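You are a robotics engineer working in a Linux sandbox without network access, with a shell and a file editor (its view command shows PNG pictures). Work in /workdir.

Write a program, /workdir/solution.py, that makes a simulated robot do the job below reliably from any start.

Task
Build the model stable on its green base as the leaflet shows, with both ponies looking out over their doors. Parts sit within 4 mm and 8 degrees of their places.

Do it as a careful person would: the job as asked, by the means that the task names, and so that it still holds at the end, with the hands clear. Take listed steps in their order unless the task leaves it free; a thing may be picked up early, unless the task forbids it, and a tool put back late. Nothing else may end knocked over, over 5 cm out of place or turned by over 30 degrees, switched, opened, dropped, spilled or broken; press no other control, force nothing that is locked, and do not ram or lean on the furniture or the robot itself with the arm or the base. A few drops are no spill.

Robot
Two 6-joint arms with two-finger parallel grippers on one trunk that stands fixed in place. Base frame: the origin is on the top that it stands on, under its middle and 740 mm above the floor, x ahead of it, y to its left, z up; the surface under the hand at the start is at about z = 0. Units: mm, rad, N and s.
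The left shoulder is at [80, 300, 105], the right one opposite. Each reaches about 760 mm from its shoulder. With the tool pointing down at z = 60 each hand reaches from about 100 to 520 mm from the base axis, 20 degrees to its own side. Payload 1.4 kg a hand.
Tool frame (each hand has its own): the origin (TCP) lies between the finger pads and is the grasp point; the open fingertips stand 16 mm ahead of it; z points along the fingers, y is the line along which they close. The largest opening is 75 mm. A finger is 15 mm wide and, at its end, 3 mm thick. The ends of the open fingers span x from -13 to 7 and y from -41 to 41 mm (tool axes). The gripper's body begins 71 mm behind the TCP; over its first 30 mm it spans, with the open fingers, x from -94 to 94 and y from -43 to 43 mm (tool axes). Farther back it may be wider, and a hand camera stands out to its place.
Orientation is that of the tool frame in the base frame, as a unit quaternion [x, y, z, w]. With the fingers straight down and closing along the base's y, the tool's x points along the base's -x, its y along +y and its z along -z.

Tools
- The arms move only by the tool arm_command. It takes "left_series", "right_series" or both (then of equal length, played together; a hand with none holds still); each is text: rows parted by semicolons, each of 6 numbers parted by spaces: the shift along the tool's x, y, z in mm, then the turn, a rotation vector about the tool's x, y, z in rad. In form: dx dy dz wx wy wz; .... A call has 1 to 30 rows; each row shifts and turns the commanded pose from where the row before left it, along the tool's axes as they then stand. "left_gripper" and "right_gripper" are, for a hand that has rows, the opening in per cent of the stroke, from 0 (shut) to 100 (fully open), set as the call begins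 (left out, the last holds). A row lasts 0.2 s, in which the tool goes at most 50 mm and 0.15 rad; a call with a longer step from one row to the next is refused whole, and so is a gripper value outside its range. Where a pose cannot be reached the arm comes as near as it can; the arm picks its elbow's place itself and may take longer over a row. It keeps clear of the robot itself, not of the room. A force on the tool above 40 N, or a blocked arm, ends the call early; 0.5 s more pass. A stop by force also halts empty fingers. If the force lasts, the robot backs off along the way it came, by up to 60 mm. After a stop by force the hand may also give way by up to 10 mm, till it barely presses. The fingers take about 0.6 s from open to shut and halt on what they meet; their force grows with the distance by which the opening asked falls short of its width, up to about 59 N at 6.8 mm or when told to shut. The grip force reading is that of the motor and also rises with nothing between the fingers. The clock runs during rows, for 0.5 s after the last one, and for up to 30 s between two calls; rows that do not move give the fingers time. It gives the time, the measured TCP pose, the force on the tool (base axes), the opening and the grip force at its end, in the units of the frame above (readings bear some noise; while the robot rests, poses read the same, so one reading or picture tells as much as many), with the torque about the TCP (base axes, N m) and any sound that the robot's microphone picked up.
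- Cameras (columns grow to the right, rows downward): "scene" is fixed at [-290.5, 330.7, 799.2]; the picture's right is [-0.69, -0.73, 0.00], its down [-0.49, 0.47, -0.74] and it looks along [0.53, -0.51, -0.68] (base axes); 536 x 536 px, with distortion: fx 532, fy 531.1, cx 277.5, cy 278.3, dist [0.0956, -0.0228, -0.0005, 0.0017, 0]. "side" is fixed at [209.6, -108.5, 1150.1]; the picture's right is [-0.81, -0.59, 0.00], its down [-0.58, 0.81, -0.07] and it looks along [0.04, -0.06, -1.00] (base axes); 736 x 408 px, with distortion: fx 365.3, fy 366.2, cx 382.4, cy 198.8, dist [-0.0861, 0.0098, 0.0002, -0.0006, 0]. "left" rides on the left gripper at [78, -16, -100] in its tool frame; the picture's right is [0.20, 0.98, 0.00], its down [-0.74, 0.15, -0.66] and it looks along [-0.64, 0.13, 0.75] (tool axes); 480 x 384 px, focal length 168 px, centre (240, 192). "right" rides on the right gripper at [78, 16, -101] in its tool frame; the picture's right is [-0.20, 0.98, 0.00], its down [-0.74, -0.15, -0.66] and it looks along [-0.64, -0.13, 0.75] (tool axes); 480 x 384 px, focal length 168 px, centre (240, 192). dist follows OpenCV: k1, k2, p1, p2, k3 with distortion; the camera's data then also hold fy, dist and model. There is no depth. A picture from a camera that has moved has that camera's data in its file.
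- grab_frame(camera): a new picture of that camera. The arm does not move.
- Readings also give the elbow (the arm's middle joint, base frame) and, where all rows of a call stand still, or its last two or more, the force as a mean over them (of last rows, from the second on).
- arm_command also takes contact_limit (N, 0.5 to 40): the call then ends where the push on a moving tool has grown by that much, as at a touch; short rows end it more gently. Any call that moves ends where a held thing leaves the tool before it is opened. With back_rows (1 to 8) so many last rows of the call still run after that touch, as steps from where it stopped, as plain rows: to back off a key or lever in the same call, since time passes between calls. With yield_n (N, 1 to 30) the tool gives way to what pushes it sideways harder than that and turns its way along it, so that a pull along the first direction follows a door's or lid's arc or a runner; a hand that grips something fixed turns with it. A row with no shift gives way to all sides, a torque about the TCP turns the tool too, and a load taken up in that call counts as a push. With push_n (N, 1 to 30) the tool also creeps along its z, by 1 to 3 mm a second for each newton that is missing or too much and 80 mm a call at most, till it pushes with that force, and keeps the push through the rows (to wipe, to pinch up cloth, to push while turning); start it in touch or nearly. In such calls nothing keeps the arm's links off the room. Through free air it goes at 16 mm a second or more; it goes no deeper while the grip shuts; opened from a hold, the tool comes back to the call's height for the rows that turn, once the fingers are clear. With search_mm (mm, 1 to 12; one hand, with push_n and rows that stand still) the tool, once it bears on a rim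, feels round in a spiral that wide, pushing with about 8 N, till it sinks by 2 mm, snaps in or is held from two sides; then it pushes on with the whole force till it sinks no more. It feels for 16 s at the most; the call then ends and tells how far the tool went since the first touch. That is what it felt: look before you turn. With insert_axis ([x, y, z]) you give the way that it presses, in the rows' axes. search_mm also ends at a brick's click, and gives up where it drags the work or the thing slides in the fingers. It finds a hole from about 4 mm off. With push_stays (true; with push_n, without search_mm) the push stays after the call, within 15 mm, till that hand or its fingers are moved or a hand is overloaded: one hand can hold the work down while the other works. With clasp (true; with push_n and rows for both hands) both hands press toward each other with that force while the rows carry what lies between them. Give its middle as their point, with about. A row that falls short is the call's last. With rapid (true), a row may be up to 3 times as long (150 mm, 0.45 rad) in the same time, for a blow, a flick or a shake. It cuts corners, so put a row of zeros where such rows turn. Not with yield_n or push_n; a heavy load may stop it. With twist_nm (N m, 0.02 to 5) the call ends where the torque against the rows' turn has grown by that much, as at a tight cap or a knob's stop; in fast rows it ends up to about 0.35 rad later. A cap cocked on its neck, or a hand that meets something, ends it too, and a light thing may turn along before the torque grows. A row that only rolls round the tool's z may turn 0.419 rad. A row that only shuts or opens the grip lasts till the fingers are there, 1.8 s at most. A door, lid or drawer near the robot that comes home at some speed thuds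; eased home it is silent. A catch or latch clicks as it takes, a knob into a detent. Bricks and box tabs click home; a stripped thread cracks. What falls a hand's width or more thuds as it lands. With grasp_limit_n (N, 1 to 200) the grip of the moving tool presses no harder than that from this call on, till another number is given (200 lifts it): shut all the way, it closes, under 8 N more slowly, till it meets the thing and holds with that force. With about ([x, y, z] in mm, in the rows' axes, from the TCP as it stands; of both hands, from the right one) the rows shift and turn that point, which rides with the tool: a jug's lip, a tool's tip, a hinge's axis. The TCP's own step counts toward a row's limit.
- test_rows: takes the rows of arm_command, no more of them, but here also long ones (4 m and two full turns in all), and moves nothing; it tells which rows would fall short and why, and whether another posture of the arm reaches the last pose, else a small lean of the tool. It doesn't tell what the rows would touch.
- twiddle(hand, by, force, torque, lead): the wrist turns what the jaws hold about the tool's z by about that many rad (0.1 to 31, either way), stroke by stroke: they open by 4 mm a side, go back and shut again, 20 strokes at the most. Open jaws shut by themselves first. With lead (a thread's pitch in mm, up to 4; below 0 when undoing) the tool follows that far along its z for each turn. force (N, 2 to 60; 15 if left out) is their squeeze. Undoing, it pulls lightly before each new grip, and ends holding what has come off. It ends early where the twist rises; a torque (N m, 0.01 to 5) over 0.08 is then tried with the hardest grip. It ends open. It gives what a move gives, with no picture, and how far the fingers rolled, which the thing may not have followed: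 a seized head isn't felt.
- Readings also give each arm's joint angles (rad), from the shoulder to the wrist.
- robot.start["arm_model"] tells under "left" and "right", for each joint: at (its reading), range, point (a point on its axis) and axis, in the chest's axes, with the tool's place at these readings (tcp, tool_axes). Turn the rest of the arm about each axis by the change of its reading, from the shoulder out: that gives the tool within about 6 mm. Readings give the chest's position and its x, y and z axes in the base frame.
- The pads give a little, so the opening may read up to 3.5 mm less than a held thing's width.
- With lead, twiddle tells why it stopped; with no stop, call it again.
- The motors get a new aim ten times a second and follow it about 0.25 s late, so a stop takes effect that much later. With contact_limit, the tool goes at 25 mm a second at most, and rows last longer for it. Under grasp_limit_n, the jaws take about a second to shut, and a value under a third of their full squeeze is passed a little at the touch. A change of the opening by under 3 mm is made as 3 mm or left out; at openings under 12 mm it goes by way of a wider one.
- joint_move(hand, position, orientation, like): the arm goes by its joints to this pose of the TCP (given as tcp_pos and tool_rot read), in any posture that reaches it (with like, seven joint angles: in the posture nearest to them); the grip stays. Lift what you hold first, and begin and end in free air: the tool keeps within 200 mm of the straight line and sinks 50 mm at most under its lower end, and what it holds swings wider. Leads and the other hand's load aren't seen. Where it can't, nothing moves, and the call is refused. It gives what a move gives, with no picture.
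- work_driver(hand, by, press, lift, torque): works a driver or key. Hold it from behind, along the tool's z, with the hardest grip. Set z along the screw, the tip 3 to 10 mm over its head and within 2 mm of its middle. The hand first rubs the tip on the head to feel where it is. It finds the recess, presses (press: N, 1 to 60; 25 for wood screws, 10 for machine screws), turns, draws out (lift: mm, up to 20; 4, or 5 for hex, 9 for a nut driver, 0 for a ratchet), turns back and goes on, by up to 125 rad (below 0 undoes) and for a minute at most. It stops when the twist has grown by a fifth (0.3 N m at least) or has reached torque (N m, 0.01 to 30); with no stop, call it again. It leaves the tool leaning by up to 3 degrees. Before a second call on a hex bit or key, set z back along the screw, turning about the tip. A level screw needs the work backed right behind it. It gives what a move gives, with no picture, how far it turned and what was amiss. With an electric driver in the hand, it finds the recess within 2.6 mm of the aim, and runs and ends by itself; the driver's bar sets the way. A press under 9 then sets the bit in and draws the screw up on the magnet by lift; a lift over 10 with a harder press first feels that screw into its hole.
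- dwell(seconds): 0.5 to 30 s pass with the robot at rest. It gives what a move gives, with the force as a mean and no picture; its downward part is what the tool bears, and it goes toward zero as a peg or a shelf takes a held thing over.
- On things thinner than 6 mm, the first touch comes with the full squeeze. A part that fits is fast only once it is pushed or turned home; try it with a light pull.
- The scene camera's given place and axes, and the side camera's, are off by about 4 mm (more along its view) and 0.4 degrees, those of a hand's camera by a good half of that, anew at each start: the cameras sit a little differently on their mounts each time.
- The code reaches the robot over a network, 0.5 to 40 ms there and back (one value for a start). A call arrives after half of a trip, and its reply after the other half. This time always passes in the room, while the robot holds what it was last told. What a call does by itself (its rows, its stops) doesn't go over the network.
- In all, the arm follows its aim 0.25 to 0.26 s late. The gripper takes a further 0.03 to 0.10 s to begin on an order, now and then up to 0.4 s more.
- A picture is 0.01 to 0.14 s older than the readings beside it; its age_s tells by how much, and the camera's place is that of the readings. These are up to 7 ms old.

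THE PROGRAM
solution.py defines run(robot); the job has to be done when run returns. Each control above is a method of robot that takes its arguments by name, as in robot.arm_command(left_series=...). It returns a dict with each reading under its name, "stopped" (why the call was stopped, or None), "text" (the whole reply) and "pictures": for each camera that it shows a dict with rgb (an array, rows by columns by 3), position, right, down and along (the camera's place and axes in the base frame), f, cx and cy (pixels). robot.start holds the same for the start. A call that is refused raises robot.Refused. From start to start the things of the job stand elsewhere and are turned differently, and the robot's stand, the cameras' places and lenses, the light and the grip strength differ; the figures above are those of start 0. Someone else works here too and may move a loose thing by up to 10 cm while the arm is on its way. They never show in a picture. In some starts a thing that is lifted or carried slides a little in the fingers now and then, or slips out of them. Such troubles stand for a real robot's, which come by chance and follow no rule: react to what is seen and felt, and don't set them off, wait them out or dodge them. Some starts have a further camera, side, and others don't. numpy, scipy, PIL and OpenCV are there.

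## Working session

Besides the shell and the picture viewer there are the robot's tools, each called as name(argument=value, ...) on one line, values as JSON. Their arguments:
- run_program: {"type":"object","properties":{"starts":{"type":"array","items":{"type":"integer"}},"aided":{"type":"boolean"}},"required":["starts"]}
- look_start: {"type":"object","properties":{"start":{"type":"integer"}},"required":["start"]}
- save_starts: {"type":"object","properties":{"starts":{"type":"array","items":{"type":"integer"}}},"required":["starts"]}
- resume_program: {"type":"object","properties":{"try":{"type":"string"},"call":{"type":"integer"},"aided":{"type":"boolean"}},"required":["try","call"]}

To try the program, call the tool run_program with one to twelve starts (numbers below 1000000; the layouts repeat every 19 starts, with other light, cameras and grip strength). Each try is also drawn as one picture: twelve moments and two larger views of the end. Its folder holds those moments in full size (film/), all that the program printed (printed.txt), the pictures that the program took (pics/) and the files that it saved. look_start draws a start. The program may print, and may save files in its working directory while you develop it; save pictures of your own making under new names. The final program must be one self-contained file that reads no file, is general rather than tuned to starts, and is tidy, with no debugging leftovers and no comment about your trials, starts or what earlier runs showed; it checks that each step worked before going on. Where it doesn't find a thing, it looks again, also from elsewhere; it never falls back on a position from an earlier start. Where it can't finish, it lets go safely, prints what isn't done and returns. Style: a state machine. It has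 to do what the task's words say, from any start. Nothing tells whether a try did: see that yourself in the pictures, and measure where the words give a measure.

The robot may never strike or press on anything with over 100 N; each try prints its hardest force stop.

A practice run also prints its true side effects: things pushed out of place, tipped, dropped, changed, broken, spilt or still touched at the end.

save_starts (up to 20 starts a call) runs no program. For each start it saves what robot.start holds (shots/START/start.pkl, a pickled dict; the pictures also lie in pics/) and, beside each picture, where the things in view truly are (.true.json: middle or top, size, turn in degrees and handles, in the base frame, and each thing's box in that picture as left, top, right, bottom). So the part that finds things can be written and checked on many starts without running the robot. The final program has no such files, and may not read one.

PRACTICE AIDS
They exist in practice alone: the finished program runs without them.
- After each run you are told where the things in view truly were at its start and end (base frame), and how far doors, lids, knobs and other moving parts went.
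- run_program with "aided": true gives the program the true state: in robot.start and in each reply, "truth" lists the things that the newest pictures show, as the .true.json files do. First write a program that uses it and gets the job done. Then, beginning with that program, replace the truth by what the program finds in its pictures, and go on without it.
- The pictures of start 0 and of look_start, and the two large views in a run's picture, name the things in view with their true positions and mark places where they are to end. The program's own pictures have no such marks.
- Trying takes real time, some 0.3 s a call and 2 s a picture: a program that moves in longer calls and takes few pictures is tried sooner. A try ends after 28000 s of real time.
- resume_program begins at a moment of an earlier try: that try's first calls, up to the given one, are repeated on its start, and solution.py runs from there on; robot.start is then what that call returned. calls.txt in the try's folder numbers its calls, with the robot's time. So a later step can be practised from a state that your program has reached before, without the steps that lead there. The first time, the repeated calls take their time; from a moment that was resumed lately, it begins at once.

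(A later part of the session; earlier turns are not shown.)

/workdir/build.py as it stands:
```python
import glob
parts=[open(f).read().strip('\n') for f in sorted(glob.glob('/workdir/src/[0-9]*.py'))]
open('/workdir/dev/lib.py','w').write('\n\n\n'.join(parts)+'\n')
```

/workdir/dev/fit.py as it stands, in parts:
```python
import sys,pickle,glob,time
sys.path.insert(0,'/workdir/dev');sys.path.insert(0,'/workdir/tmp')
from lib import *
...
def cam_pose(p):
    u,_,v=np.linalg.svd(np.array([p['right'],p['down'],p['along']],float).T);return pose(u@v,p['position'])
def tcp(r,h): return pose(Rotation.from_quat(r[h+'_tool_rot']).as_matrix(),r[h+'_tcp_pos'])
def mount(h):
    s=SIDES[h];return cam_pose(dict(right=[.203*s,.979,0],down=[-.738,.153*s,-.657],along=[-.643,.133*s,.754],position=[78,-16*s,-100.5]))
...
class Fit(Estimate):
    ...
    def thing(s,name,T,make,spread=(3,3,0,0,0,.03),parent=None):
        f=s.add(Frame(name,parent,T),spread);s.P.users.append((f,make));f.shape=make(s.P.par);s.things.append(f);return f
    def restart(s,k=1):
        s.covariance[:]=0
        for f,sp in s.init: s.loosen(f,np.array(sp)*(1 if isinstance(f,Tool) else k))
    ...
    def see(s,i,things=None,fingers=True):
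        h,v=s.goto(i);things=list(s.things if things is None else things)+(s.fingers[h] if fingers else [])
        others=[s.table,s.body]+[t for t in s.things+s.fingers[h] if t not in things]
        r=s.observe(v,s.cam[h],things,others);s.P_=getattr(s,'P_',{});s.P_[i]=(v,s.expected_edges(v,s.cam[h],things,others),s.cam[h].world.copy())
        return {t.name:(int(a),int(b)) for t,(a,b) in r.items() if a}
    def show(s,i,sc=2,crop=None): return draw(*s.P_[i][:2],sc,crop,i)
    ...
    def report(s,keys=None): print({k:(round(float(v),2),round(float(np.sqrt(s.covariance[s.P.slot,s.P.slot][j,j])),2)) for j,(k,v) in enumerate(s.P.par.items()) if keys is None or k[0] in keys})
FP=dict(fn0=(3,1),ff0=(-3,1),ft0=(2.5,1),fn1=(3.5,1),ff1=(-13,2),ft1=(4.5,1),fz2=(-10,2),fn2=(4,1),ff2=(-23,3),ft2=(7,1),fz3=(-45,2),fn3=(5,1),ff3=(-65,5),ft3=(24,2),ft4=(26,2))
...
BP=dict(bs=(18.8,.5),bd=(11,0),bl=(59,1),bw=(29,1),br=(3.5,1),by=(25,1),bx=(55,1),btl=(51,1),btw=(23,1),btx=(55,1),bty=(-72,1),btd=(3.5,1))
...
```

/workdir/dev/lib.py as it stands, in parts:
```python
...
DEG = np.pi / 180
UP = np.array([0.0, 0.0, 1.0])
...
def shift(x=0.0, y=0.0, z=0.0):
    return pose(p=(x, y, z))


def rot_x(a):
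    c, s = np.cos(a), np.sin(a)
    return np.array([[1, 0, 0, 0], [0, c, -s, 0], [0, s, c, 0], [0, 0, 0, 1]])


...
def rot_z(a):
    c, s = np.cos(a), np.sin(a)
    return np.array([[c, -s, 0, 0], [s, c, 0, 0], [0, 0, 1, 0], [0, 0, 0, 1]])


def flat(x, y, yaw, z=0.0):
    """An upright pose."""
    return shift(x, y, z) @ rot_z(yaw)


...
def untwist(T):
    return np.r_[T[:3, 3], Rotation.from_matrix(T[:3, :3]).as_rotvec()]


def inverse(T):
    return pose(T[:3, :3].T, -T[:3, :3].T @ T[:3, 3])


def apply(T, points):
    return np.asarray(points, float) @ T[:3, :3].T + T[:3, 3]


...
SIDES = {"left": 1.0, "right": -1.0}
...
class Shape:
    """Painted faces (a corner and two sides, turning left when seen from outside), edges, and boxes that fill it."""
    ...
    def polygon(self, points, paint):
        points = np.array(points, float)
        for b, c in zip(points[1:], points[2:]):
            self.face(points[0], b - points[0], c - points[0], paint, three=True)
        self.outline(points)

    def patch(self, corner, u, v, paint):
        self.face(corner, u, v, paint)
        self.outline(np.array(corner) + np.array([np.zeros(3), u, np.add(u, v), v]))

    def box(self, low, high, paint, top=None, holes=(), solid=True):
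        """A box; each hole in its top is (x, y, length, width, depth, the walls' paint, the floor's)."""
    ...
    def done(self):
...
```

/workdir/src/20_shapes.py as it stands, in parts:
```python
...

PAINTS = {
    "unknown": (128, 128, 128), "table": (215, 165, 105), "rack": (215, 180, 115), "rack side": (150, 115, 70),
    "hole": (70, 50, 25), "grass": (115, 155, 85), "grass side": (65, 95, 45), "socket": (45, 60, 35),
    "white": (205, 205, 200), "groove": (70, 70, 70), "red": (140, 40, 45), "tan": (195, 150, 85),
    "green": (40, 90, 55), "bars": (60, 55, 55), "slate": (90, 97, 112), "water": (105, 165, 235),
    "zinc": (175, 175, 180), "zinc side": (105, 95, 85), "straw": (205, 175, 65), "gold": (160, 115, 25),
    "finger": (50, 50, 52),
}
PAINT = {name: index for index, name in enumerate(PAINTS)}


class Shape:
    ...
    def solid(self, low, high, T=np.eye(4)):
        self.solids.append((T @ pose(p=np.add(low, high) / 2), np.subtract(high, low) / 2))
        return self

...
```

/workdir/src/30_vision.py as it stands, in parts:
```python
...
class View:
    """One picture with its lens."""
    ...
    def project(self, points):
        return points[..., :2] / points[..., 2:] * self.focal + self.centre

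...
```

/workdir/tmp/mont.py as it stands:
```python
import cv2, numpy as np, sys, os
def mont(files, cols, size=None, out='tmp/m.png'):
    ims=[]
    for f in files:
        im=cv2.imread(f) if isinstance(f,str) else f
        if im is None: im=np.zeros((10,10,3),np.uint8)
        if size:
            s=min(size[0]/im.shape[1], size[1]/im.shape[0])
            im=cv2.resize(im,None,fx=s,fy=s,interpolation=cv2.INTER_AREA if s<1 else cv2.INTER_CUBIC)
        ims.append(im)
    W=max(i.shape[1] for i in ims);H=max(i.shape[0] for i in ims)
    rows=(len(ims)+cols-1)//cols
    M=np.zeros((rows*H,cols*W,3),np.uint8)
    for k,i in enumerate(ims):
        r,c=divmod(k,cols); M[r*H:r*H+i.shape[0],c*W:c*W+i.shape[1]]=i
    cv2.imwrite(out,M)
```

View /workdir/tmp/m.png

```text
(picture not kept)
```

```bash
cd /workdir && cat >> dev/fit.py <<'E'
KP=dict(kh=(16,1),kx0=(-139,2),kx1=(182,2),kw=(24,1),kp=(48,.3),ks=(20,1),kv=(165,2),kpil=(6.1,.3),kc=(8.2,.5))
def postrack(p):
    H=[((k-2.5)*p['kp'],0,p['ks'],p['ks'],11,'hole','hole') for k in range(6)]+[(p['kv'],0,7,7,11,'hole','hole')]
    return Shape().box((p['kx0'],-p['kw'],0),(p['kx1'],p['kw'],p['kh']),'rack side','rack',H).done()
def post(p):
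    c=p['kc']/2;s=Shape().box((-c,-c,0),(c,c,117),'groove','white');w=p['kpil']
    for x in(-9,9-w):
        for y in(-9,9-w): s.box((x,y,0),(x+w,y+w,117),'white')
    return s.done()
WP=dict(wh=(16,1),wx=(59,2),wy=(137,2),wp=(39,.3),wl=(103,1),ws=(7,1),wz0=(94,2),wz1=(99.5,1),ww=(17,3),wwz0=(50,3),wwz1=(78,3),wb=(40,3),wbz0=(58,3),wbz1=(90,3))
def panelrack(p):
    H=[(0,(3-k)*p['wp'],p['wl'],p['ws'],11,'hole','hole') for k in range(7)]
    return Shape().box((-p['wx'],-p['wy'],0),(p['wx'],p['wy'],p['wh']),'rack side','rack',H).done()
def decal(s,x0,x1,z0,z1,paint,d=.1):
    for g in(1,-1): s.patch((x0*g,-(2.5+d)*g,z0),((x1-x0)*g,0,0),(0,0,z1-z0),paint)
def wall(p):
    s=Shape().box((-50.5,-2.5,0),(50.5,2.5,100),'red');decal(s,-50,50,p['wz0'],p['wz1'],'white');decal(s,-p['ww'],p['ww'],p['wwz0'],p['wwz1'],'white');decal(s,3-p['ww'],p['ww']-3,p['wwz0']+3,p['wwz1']-3,'unknown',.2);return s.done()
def divider(p):
    s=Shape().box((-50.5,-2.5,0),(50.5,2.5,100),'tan');decal(s,-p['wb'],p['wb'],p['wbz0'],p['wbz1'],'bars');return s.done()
def door(p):
    s=Shape().box((-50.5,-2.5,0),(50.5,2.5,56),'green');return s.done()
E
cat > tmp/f3.py <<'E'
import sys; sys.path.insert(0,'/workdir/dev')
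from fit import *
for k,v in dict(fn0=5.7,ff0=-4.5,fn1=6.3,ff1=-17.3,fz2=-11.5,fn2=6.2,ff2=-26,ft2=7.4,fz3=-46.7,fn3=5.8,ff3=-56,ft3=22.3,ft4=25).items(): FP[k]=(v,FP[k][1])
F=Fit('003',{**FP,**BP,**KP,**WP});B=F.thing('base',flat(253,-212,2*DEG),base,(.5,.5,0,0,0,.005))
K=F.thing('prack',flat(447,28,-86.7*DEG),postrack,(1,1,0,0,0,.01));W=F.thing('wrack',flat(244,66.3,-9.4*DEG),panelrack,(1,1,0,0,0,.01))
P=[F.thing('post%d'%k,shift((k-2.5)*48,0,5),post,(.3,.3,0,.001,.001,.005),K) for k in range(6)]
Q=[F.thing('panel%d'%k,shift(0,(3-k)*39,5),m,(.3,.3,0,.003,0,.003),W) for k,m in enumerate([wall]*4+[divider]+[door]*2)]
for rep in range(3):
    F.restart(.7 if rep else 1)
    for i in (1,2,3,4,5,6,7,8,9,10,11,12,13,14,33,32,31,30,34,35,36,37,38,39,18,19,20,0):
        t=time.time();r=F.see(i)
        if rep==2 and i in(33,39): print(i,r,time.time()-t)
F.report('kwb')
for p in P+Q: print(p.name,untwist(p.local)*[1,1,1,57,57,57])
def rect(i,P,y,sc=4):
    C=inverse(F.P_[i][2])@P.world;V=F.P_[i][0];X,Y=np.meshgrid(np.arange(-60,60,1/sc),np.arange(110,-10,-1/sc))
    im=cv2.remap(V.rgb[...,::-1].astype('u1'),V.project(apply(C,np.stack([X,0*X+y,Y],-1))).astype('f4'),None,cv2.INTER_CUBIC)
    for x in range(-60,60,10):
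        for y in range(0,120,10): cv2.circle(im,((x+60)*sc,y*sc),2,(0,255,255) if x==0 or y==110 else (255,0,255),-1)
    return im
mont([F.show(i) for i in (33,39)]+[np.hstack([rect(33,Q[2],-2.5),rect(34,Q[4],2.5)]),np.hstack([rect(32,Q[5],2.5),rect(31,Q[3],2.5)])],2)
E
python tmp/f3.py
```

```text
33 {'base': (331, 330), 'prack': (48, 44), 'wrack': (245, 157), 'post0': (1, 0), 'post1': (33, 20), 'post2': (60, 55), 'post3': (44, 39), 'post4': (48, 28), 'panel0': (220, 213), 'panel1': (171, 169), 'panel2': (126, 123), 'panel3': (159, 121), 'panel4': (73, 26), 'panel5': (49, 43), 'panel6': (47, 46), 'finger': (63, 63)} 0.29582881927490234
39 {'base': (88, 88), 'prack': (156, 128), 'post0': (103, 88), 'post1': (100, 89), 'post2': (82, 71), 'post3': (92, 81), 'post4': (61, 48), 'post5': (58, 42), 'finger': (34, 25)} 0.2690131664276123
{'bs': (18.8, 0.04), 'bd': (11.0, 0.0), 'bl': (59.57, 0.09), 'bw': (29.43, 0.09), 'br': (4.63, 0.11), 'by': (25.05, 0.05), 'bx': (55.05, 0.04), 'btl': (51.5, 0.14), 'btw': (23.42, 0.35), 'btx': (55.09, 0.08), 'bty': (-72.12, 0.18), 'btd': (4.49, 0.17), 'kh': (19.41, 0.14), 'kx0': (-139.09, 0.26), 'kx1': (176.99, 0.23), 'kw': (23.91, 0.11), 'kp': (48.02, 0.07), 'ks': (20.37, 0.22), 'kv': (163.18, 0.29), 'kpil': (6.18, 0.03), 'kc': (9.58, 0.23), 'wh': (19.88, 0.13), 'wx': (58.12, 0.07), 'wy': (135.39, 0.11), 'wp': (39.07, 0.03), 'wl': (104.56, 0.22), 'ws': (7.17, 0.11), 'wz0': (95.19, 0.07), 'wz1': (99.87, 0.07), 'ww': (17.24, 0.07), 'wwz0': (53.09, 0.61), 'wwz1': (82.47, 0.15), 'wb': (42.59, 0.11), 'wbz0': (59.12, 0.21), 'wbz1': (92.59, 0.14)}
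post0 [-120.2     0.01    5.      0.01   -0.02    0.12]
post1 [-72.07   0.07   5.     0.01  -0.03  -0.02]
post2 [-24.07  -0.04   5.    -0.03   0.01  -0.  ]
post3 [24.01 -0.03  5.   -0.02  0.02 -0.09]
post4 [72.08 -0.01  5.    0.    0.   -0.07]
post5 [120.13  -0.05   5.     0.01  -0.    -0.11]
panel0 [  0.23 117.2    5.    -0.01  -0.    -0.02]
panel1 [ 0.2  78.21  5.    0.02 -0.    0.01]
panel2 [ 0.19 39.01  5.   -0.07 -0.   -0.01]
panel3 [ 0.14  0.08  5.    0.04 -0.   -0.02]
panel4 [  0.03 -38.98   5.    -0.01  -0.    -0.08]
panel5 [ -0.04 -78.13   5.     0.04  -0.     0.05]
panel6 [  -0.05 -117.23    5.      0.06   -0.      0.02]
```

View /workdir/tmp/m.png

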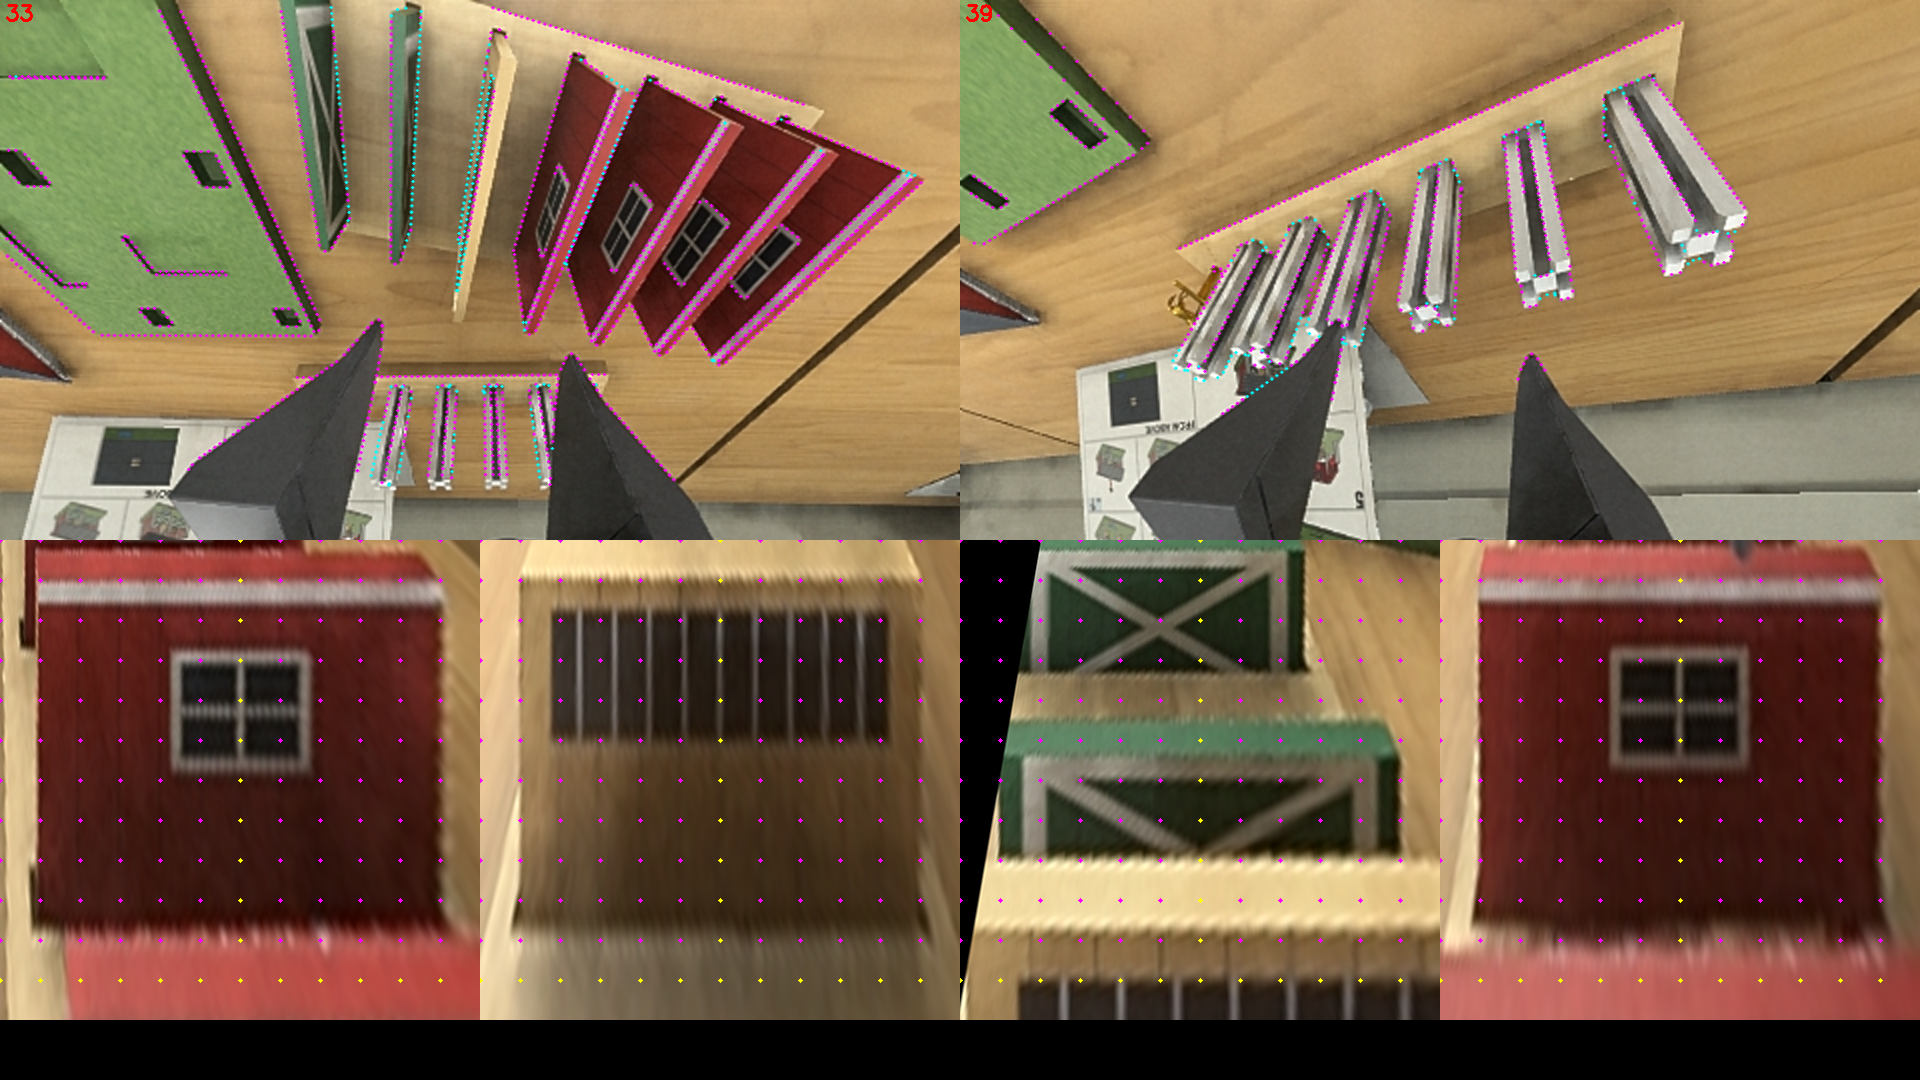

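```bash
cd /workdir
cat > tmp/f4.py <<'E'
import sys; sys.path.insert(0,'/workdir/dev')
from fit import *
import fit
FP.clear();FP.update(dict(fn0=(3,1),ff0=(-5,1),ft0=(3,.5),fn1=(4,1),ff1=(-17,2),ft1=(4.8,1),fz2=(-11.5,2),fn2=(4,1),ff2=(-26,3),ft2=(7.4,1),fz3=(-46,2),fn3=(4,1),ff3=(-56,5),ft3=(22,2),ft4=(25,2),fy=(0,1),fz4=(-52,2)))
def finger(p,sg):
    secs=[(16,p['fn0'],p['ff0'],p['ft0']),(3,p['fn1'],p['ff1'],p['ft1']),(p['fz2'],p['fn2'],p['ff2'],p['ft2']),(p['fz3'],p['fn3'],p['ff3'],p['ft3']),(p['fz4'],p['fn3'],-65,p['ft4'])]
    R=[np.array([(n,p['fy']*sg,z),(n,t*sg,z),(f,min(t,8)*sg,z),(f,p['fy']*sg,z)])[::sg] for z,n,f,t in secs];s=Shape();s.polygon(R[0],'finger')
    for a,b in zip(R,R[1:]):
        for k in range(4): s.polygon([a[k],b[k],b[(k+1)%4]],'finger');s.polygon([a[k],b[(k+1)%4],a[(k+1)%4]],'finger')
    s.box((-90,min(0,27*sg),-70),(8,max(0,27*sg),p['fz4']),'unknown')
    return s.done()
fit.finger=finger
F=Fit('004',FP);F.table.shape=Shape().box((-5000,-5000,-20),(5000,5000,0),'table').done()
ids=[0,1,2,3,6,7,8,9]
for rep in range(4):
    F.restart(.7)
    for i in ids: F.see(i)
F.report();print([untwist(inverse(mount(h))@F.cam[h].local) for h in SIDES])
ims=[F.show(i,3,(80,140,320,130)) for i in (0,3,6,9)]
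par=dict(F.P.par);D=[]
for n in range(19):
    if n==15: continue
    S=pickle.load(open(f'shots/{n}/start.pkl','rb'));G=Fit('004',{k:(v,0) for k,v in par.items()});G.table.shape=F.table.shape
    G.L=[dict(h=h,pic=S['pictures'][h],r=S) for h in SIDES]
    for i,h in enumerate(SIDES):
        G.see(i);G.restart();r=G.see(i);D.append(np.r_[G.cam[h].local[:3,3]-mount(h)[:3,3],r['finger']])
D=np.array(D);print(D[0::2].mean(0),D[0::2].std(0),D[1::2].mean(0),D[1::2].std(0),D[:,4].min())
mont(ims,2)
E
python tmp/f4.py
```

```text
{'fn0': (3.3, 0.46), 'ff0': (-5.8, 0.66), 'ft0': (3.16, 0.26), 'fn1': (4.29, 0.52), 'ff1': (-19.51, 0.92), 'ft1': (4.95, 0.33), 'fz2': (-12.42, 0.84), 'fn2': (4.39, 0.45), 'ff2': (-28.79, 0.92), 'ft2': (7.59, 0.32), 'fz3': (-45.21, 1.16), 'fn3': (4.74, 0.43), 'ff3': (-52.16, 1.63), 'ft3': (21.12, 0.55), 'ft4': (24.05, 0.65), 'fy': (0.3, 0.12), 'fz4': (-52.4, 1.3)}
[array([ 0.56, -0.12,  3.35,  0.  ,  0.  , -0.  ]), array([-0.49,  1.32, -3.93, -0.  , -0.  ,  0.  ])]
[-1.21 -0.3  -1.03 55.28 40.  ] [ 1.59  1.31  2.53  2.66 13.95] [-0.64  0.61 -0.81 49.5  41.72] [1.63 1.33 2.34 2.43 6.58] 10.0
```

View /workdir/tmp/m.png

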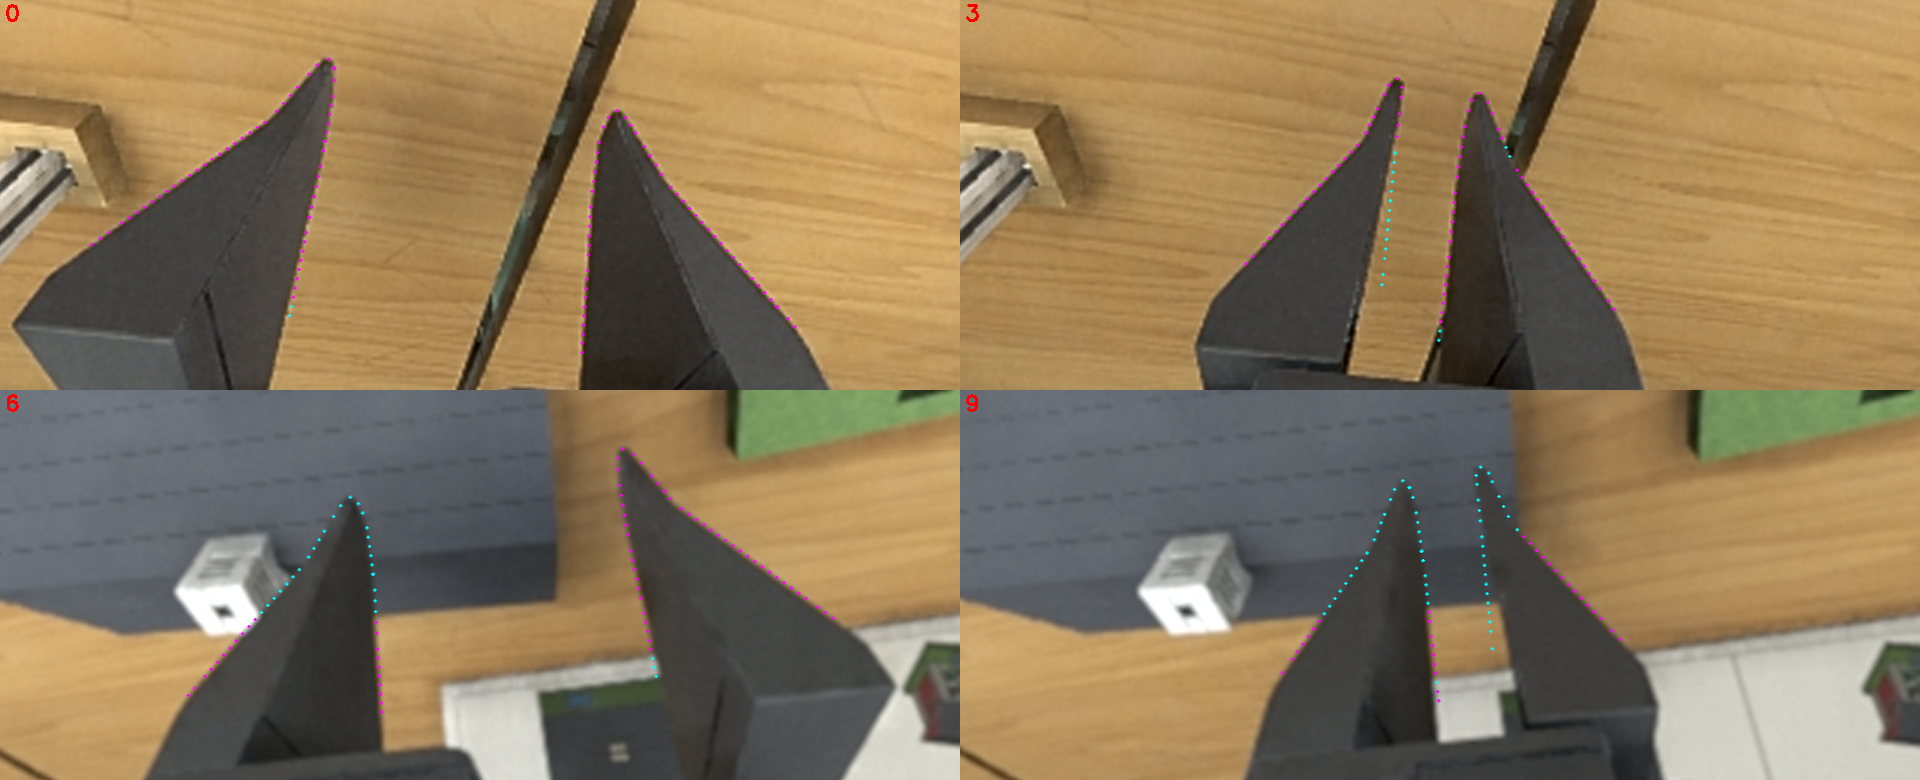

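```bash
cd /workdir && python - <<'E'
s=open('tmp/f4.py').read()
s=s.replace("fy=(0,1),","fy=(0,0),fy2=(1,1),fy3=(3.5,1.5),")
s=s.replace("R=[np.array([(n,p['fy']*sg,z),(n,t*sg,z),(f,min(t,8)*sg,z),(f,p['fy']*sg,z)])[::sg] for z,n,f,t in secs]","R=[np.array([(n,y*sg,z),(n,t*sg,z),(f,min(t,8)*sg,z),(f,y*sg,z)])[::sg] for (z,n,f,t),y in zip(secs,(0,0,p['fy2'],p['fy3'],p['fy3']))]")
s=s.replace("ff3=(-56,5)","ff3=(-66,5)").replace("-65,p['ft4']","-75,p['ft4']")
open('tmp/f4.py','w').write(s)
E
python tmp/f4.py
```

```text
{'fn0': (3.56, 0.46), 'ff0': (-5.53, 0.65), 'ft0': (3.05, 0.26), 'fn1': (4.18, 0.52), 'ff1': (-18.69, 0.87), 'ft1': (4.99, 0.34), 'fz2': (-11.56, 0.83), 'fn2': (4.22, 0.45), 'ff2': (-30.74, 1.04), 'ft2': (7.5, 0.32), 'fz3': (-44.79, 1.08), 'fn3': (4.47, 0.42), 'ff3': (-61.59, 1.71), 'ft3': (21.31, 0.5), 'ft4': (24.35, 0.65), 'fy': (0.0, 0.0), 'fy2': (0.69, 0.14), 'fy3': (2.87, 0.2), 'fz4': (-52.28, 1.31)}
[array([ 0.56, -0.49,  4.18,  0.  ,  0.  , -0.  ]), array([-0.5 ,  0.92, -3.14, -0.  , -0.  ,  0.  ])]
[-1.53 -0.21 -0.07 55.61 42.78] [ 1.58  1.32  2.55  2.97 13.69] [-0.87  0.53 -0.11 51.11 43.  ] [1.61 1.32 2.38 2.23 6.56] 12.0
```

```bash
cd /workdir && python - <<'E'
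s=open('src/20_shapes.py').read()
a=s.index('PAINTS = {');b=s.index('PAINT = {')
s=s[:a]+'''PAINTS = {
    "unknown": (128, 128, 128), "table": (205, 160, 100), "rack": (210, 180, 120), "rack side": (125, 95, 50),
    "hole": (70, 50, 25), "grass": (115, 155, 85), "grass side": (60, 85, 40), "socket": (45, 60, 35),
    "white": (185, 185, 182), "white top": (230, 230, 228), "groove": (70, 70, 70), "red": (110, 28, 32),
    "red top": (205, 75, 80), "tan": (135, 100, 55), "tan top": (240, 210, 145), "green": (32, 62, 38),
    "green top": (75, 135, 100), "bars": (55, 48, 46), "slate": (90, 97, 110), "water": (115, 170, 230),
    "zinc": (195, 197, 203), "zinc side": (80, 72, 60), "straw": (195, 175, 80), "straw side": (105, 88, 35),
    "gold": (150, 110, 25), "finger": (55, 55, 57),
}
'''+s[b:]
s+='''

# The kit. Each part's origin is the middle of its underside; the stable's front is the base's -y.
BASE_TOP, SOCKET_DEPTH, RECESS_DEPTH, RACK_TOP, RACK_FLOOR = 16.0, 11.0, 4.3, 19.5, 5.0
POST_HEIGHT, PANEL_HALF, WALL_HEIGHT, DOOR_HEIGHT = 117.0, 50.5, 100.0, 56.0
SOCKETS = [(x, y) for y in (80, -30) for x in (-110, 0, 110)]
STALLS, TROUGH_PLACE = [(-55, 25), (55, 25)], (55, -72)
POST_HOLES, VANE_HOLE = [48.0 * (k - 2.5) for k in range(6)], 163.2
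PANEL_SLOTS = [39.0 * (3 - k) for k in range(7)]
CUPOLA_HALF, CUPOLA_TOP = 13.0, 72.0


def base_shape():
    holes = [(x, y, 18.8, 18.8, SOCKET_DEPTH, "socket", "socket") for x, y in SOCKETS]
    holes += [(x, y, 29.4, 59.4, RECESS_DEPTH, "socket", "grass") for x, y in STALLS]
    holes += [(*TROUGH_PLACE, 51.4, 23.4, RECESS_DEPTH, "socket", "grass")]
    return Shape().box((-130, -97, 0), (130, 97, BASE_TOP), "grass side", "grass", holes).done()


def post_rack_shape():
    depth = RACK_TOP - RACK_FLOOR
    holes = [(x, 0, 20.4, 20.4, depth, "hole", "hole") for x in POST_HOLES]
    return Shape().box((-139, -24, 0), (177, 24, RACK_TOP), "rack side", "rack", holes).done()


def panel_rack_shape():
    holes = [(0, y, 104.5, 7.2, RACK_TOP - RACK_FLOOR, "hole", "hole") for y in PANEL_SLOTS]
    return Shape().box((-58.1, -135.4, 0), (58.1, 135.4, RACK_TOP), "rack side", "rack", holes).done()


def post_shape():
    shape = Shape().box((-4.1, -4.1, 0), (4.1, 4.1, POST_HEIGHT), "groove", "white top", solid=False)
    for x, y in itertools.product((-9, 2.85), repeat=2):
        shape.box((x, y, 0), (x + 6.15, y + 6.15, POST_HEIGHT), "white", "white top", solid=False)
    return shape.solid((-9, -9, 0), (9, 9, POST_HEIGHT)).done()


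def panel_shape(paint, height, prints):
    """A panel with prints (half width, bottom, top, paint) on both faces, each over the one before."""
    shape = Shape().box((-PANEL_HALF, -2.5, 0), (PANEL_HALF, 2.5, height), paint, paint + " top")
    for layer, (half, bottom, top, colour) in enumerate(prints, 1):
        for sign in (1, -1):
            shape.patch((-half * sign, -(2.5 + 0.01 * layer) * sign, bottom), (2 * half * sign, 0, 0),
                        (top - bottom) * UP, colour)
    return shape.done()


def roof_shape():
    shape, half, wide, eave, ridge, slab = Shape(), 130.0, 78.0, 10.5, 47.0, 2.6
    for sign in (1, -1):
        slope, along = np.array([0, -wide * sign, eave - ridge]), (2 * half * sign, 0, 0)
        shape.patch((-half * sign, 0, ridge), slope, along, "slate")
        shape.patch((-half * sign, -wide * sign, eave), -slab * UP, along, "slate")
        shape.patch((half * sign, 0, ridge), slope, -slab * UP, "slate")
        shape.patch((half * sign, 0, ridge), -slab * UP, slope * [1, -1, 1], "slate")
        shape.polygon([(126.7 * sign, -76 * sign, 8), (126.7 * sign, 76 * sign, 8), (126.7 * sign, 0, 44)], "red")
        shape.solid((-half, -86, -10), (half, 0, 0),
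                    rot_z(np.pi * (sign < 0)) @ shift(z=ridge) @ rot_x(np.arctan2(ridge - eave, wide)))
    shape.box((-127, -72, 0), (127, 72, 8), "white")
    return shape.box((-CUPOLA_HALF, -CUPOLA_HALF, 38), (CUPOLA_HALF, CUPOLA_HALF, CUPOLA_TOP), "white", "white top",
                     [(0, 0, 7, 7, 14, "groove", "groove")]).done()


def trough_shape():
    shape = Shape().box((-25, -11, 0), (25, 11, 16), "zinc side", "zinc")
    shape.patch((-22.8, -8.8, 16.01), (45.6, 0, 0), (0, 17.6, 0), "water")
    return shape.done()


def pony_shape():
    """Only the plate has edges to go by; the animal itself just hides things."""
    shape = Shape().box((-29, -14, 0), (29, 14, 4), "straw side", "straw")
    shape.box((-25, -8.5, 35), (24, 8.5, 55), "unknown").box((12, -3.5, 50), (33, 3.5, 77), "unknown")
    shape.box((30, -3, 62), (47, 3, 77), "unknown").box((-36, -1.5, 24), (-25, 1.5, 55), "unknown")
    return shape.solid((-24, -9, 4), (22, 9, 35)).done()


def vane_shape():
    shape = Shape().box((-2.5, -2.5, 0), (2.5, 2.5, 44), "gold").box((-22, -1.5, 44), (22, 1.5, 47), "gold")
    return shape.box((-17, -3, 49), (17, 3, 75), "unknown").done()


# Cuts through a finger: z, x of the camera's side, x of the back, y of the inner face and of the outer.
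FINGER = np.array([(16, 4.8, -4.3, 0, 3), (3, 5.4, -17.5, 0, 5), (-11.5, 5.4, -29.5, 0.7, 7.5),
                   (-44.8, 5.7, -60.4, 2.9, 21.3), (-52.3, 5.7, -74, 2.9, 24.3)])


def finger_shape(sign):
    cuts = [np.array([(front, inner, z), (front, outer, z), (back, min(outer, 8), z), (back, inner, z)])[::sign]
            * (1, sign, 1) for z, front, back, inner, outer in FINGER]
    shape = Shape()
    shape.polygon(cuts[0], "finger")
    for a, b in itertools.pairwise(cuts):
        for k in range(4):
            shape.polygon([a[k - 1], b[k - 1], b[k]], "finger")
            shape.polygon([a[k - 1], b[k], a[k]], "finger")
    return shape.box((-90, min(0, 27 * sign), -70), (8, max(0, 27 * sign), -52.3), "unknown").done()
'''
open('src/20_shapes.py','w').write(s)
E
python build.py; cat > tmp/g1.py <<'E'
import sys; sys.path.insert(0,'/workdir/dev')
from fit import *
L=pickle.load(open('runs/004_start0/log.pkl','rb'))
ims=[]
for i in (17,19,21,24,27,29):
    e=L[i];h=e['cam'];o='left' if h=='right' else 'right'
    V=View(e['pic']);im=cv2.resize(e['pic']['rgb'][...,::-1],None,fx=1.3,fy=1.3,interpolation=cv2.INTER_CUBIC)
    T=inverse(cam_pose(e['pic']))@tcp(e['r'],o);print(i,h,e['tag'],inverse(T)[:3,3])
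    for x in range(-150,101,50):
        for z in range(-250,1,50):
            P=apply(T,(x,0,z))
            if P[2]>20: cv2.circle(im,tuple((V.project(P)*1.3).astype(int)),2,(0,0,255) if x==0 or z==0 else (255,0,255),-1)
    ims.append(im)
mont(ims,3)
E
python tmp/g1.py
```

```text
17 scene grip [-221.28  728.46 -543.09]
19 scene grip [-221.17  728.41 -543.03]
21 scene grip [-223.87  729.79 -538.12]
24 left grip [ -37.76  230.56 -167.68]
27 scene grip [-721.42  288.02 -513.59]
29 scene grip [-721.37  287.94 -513.6 ]
```

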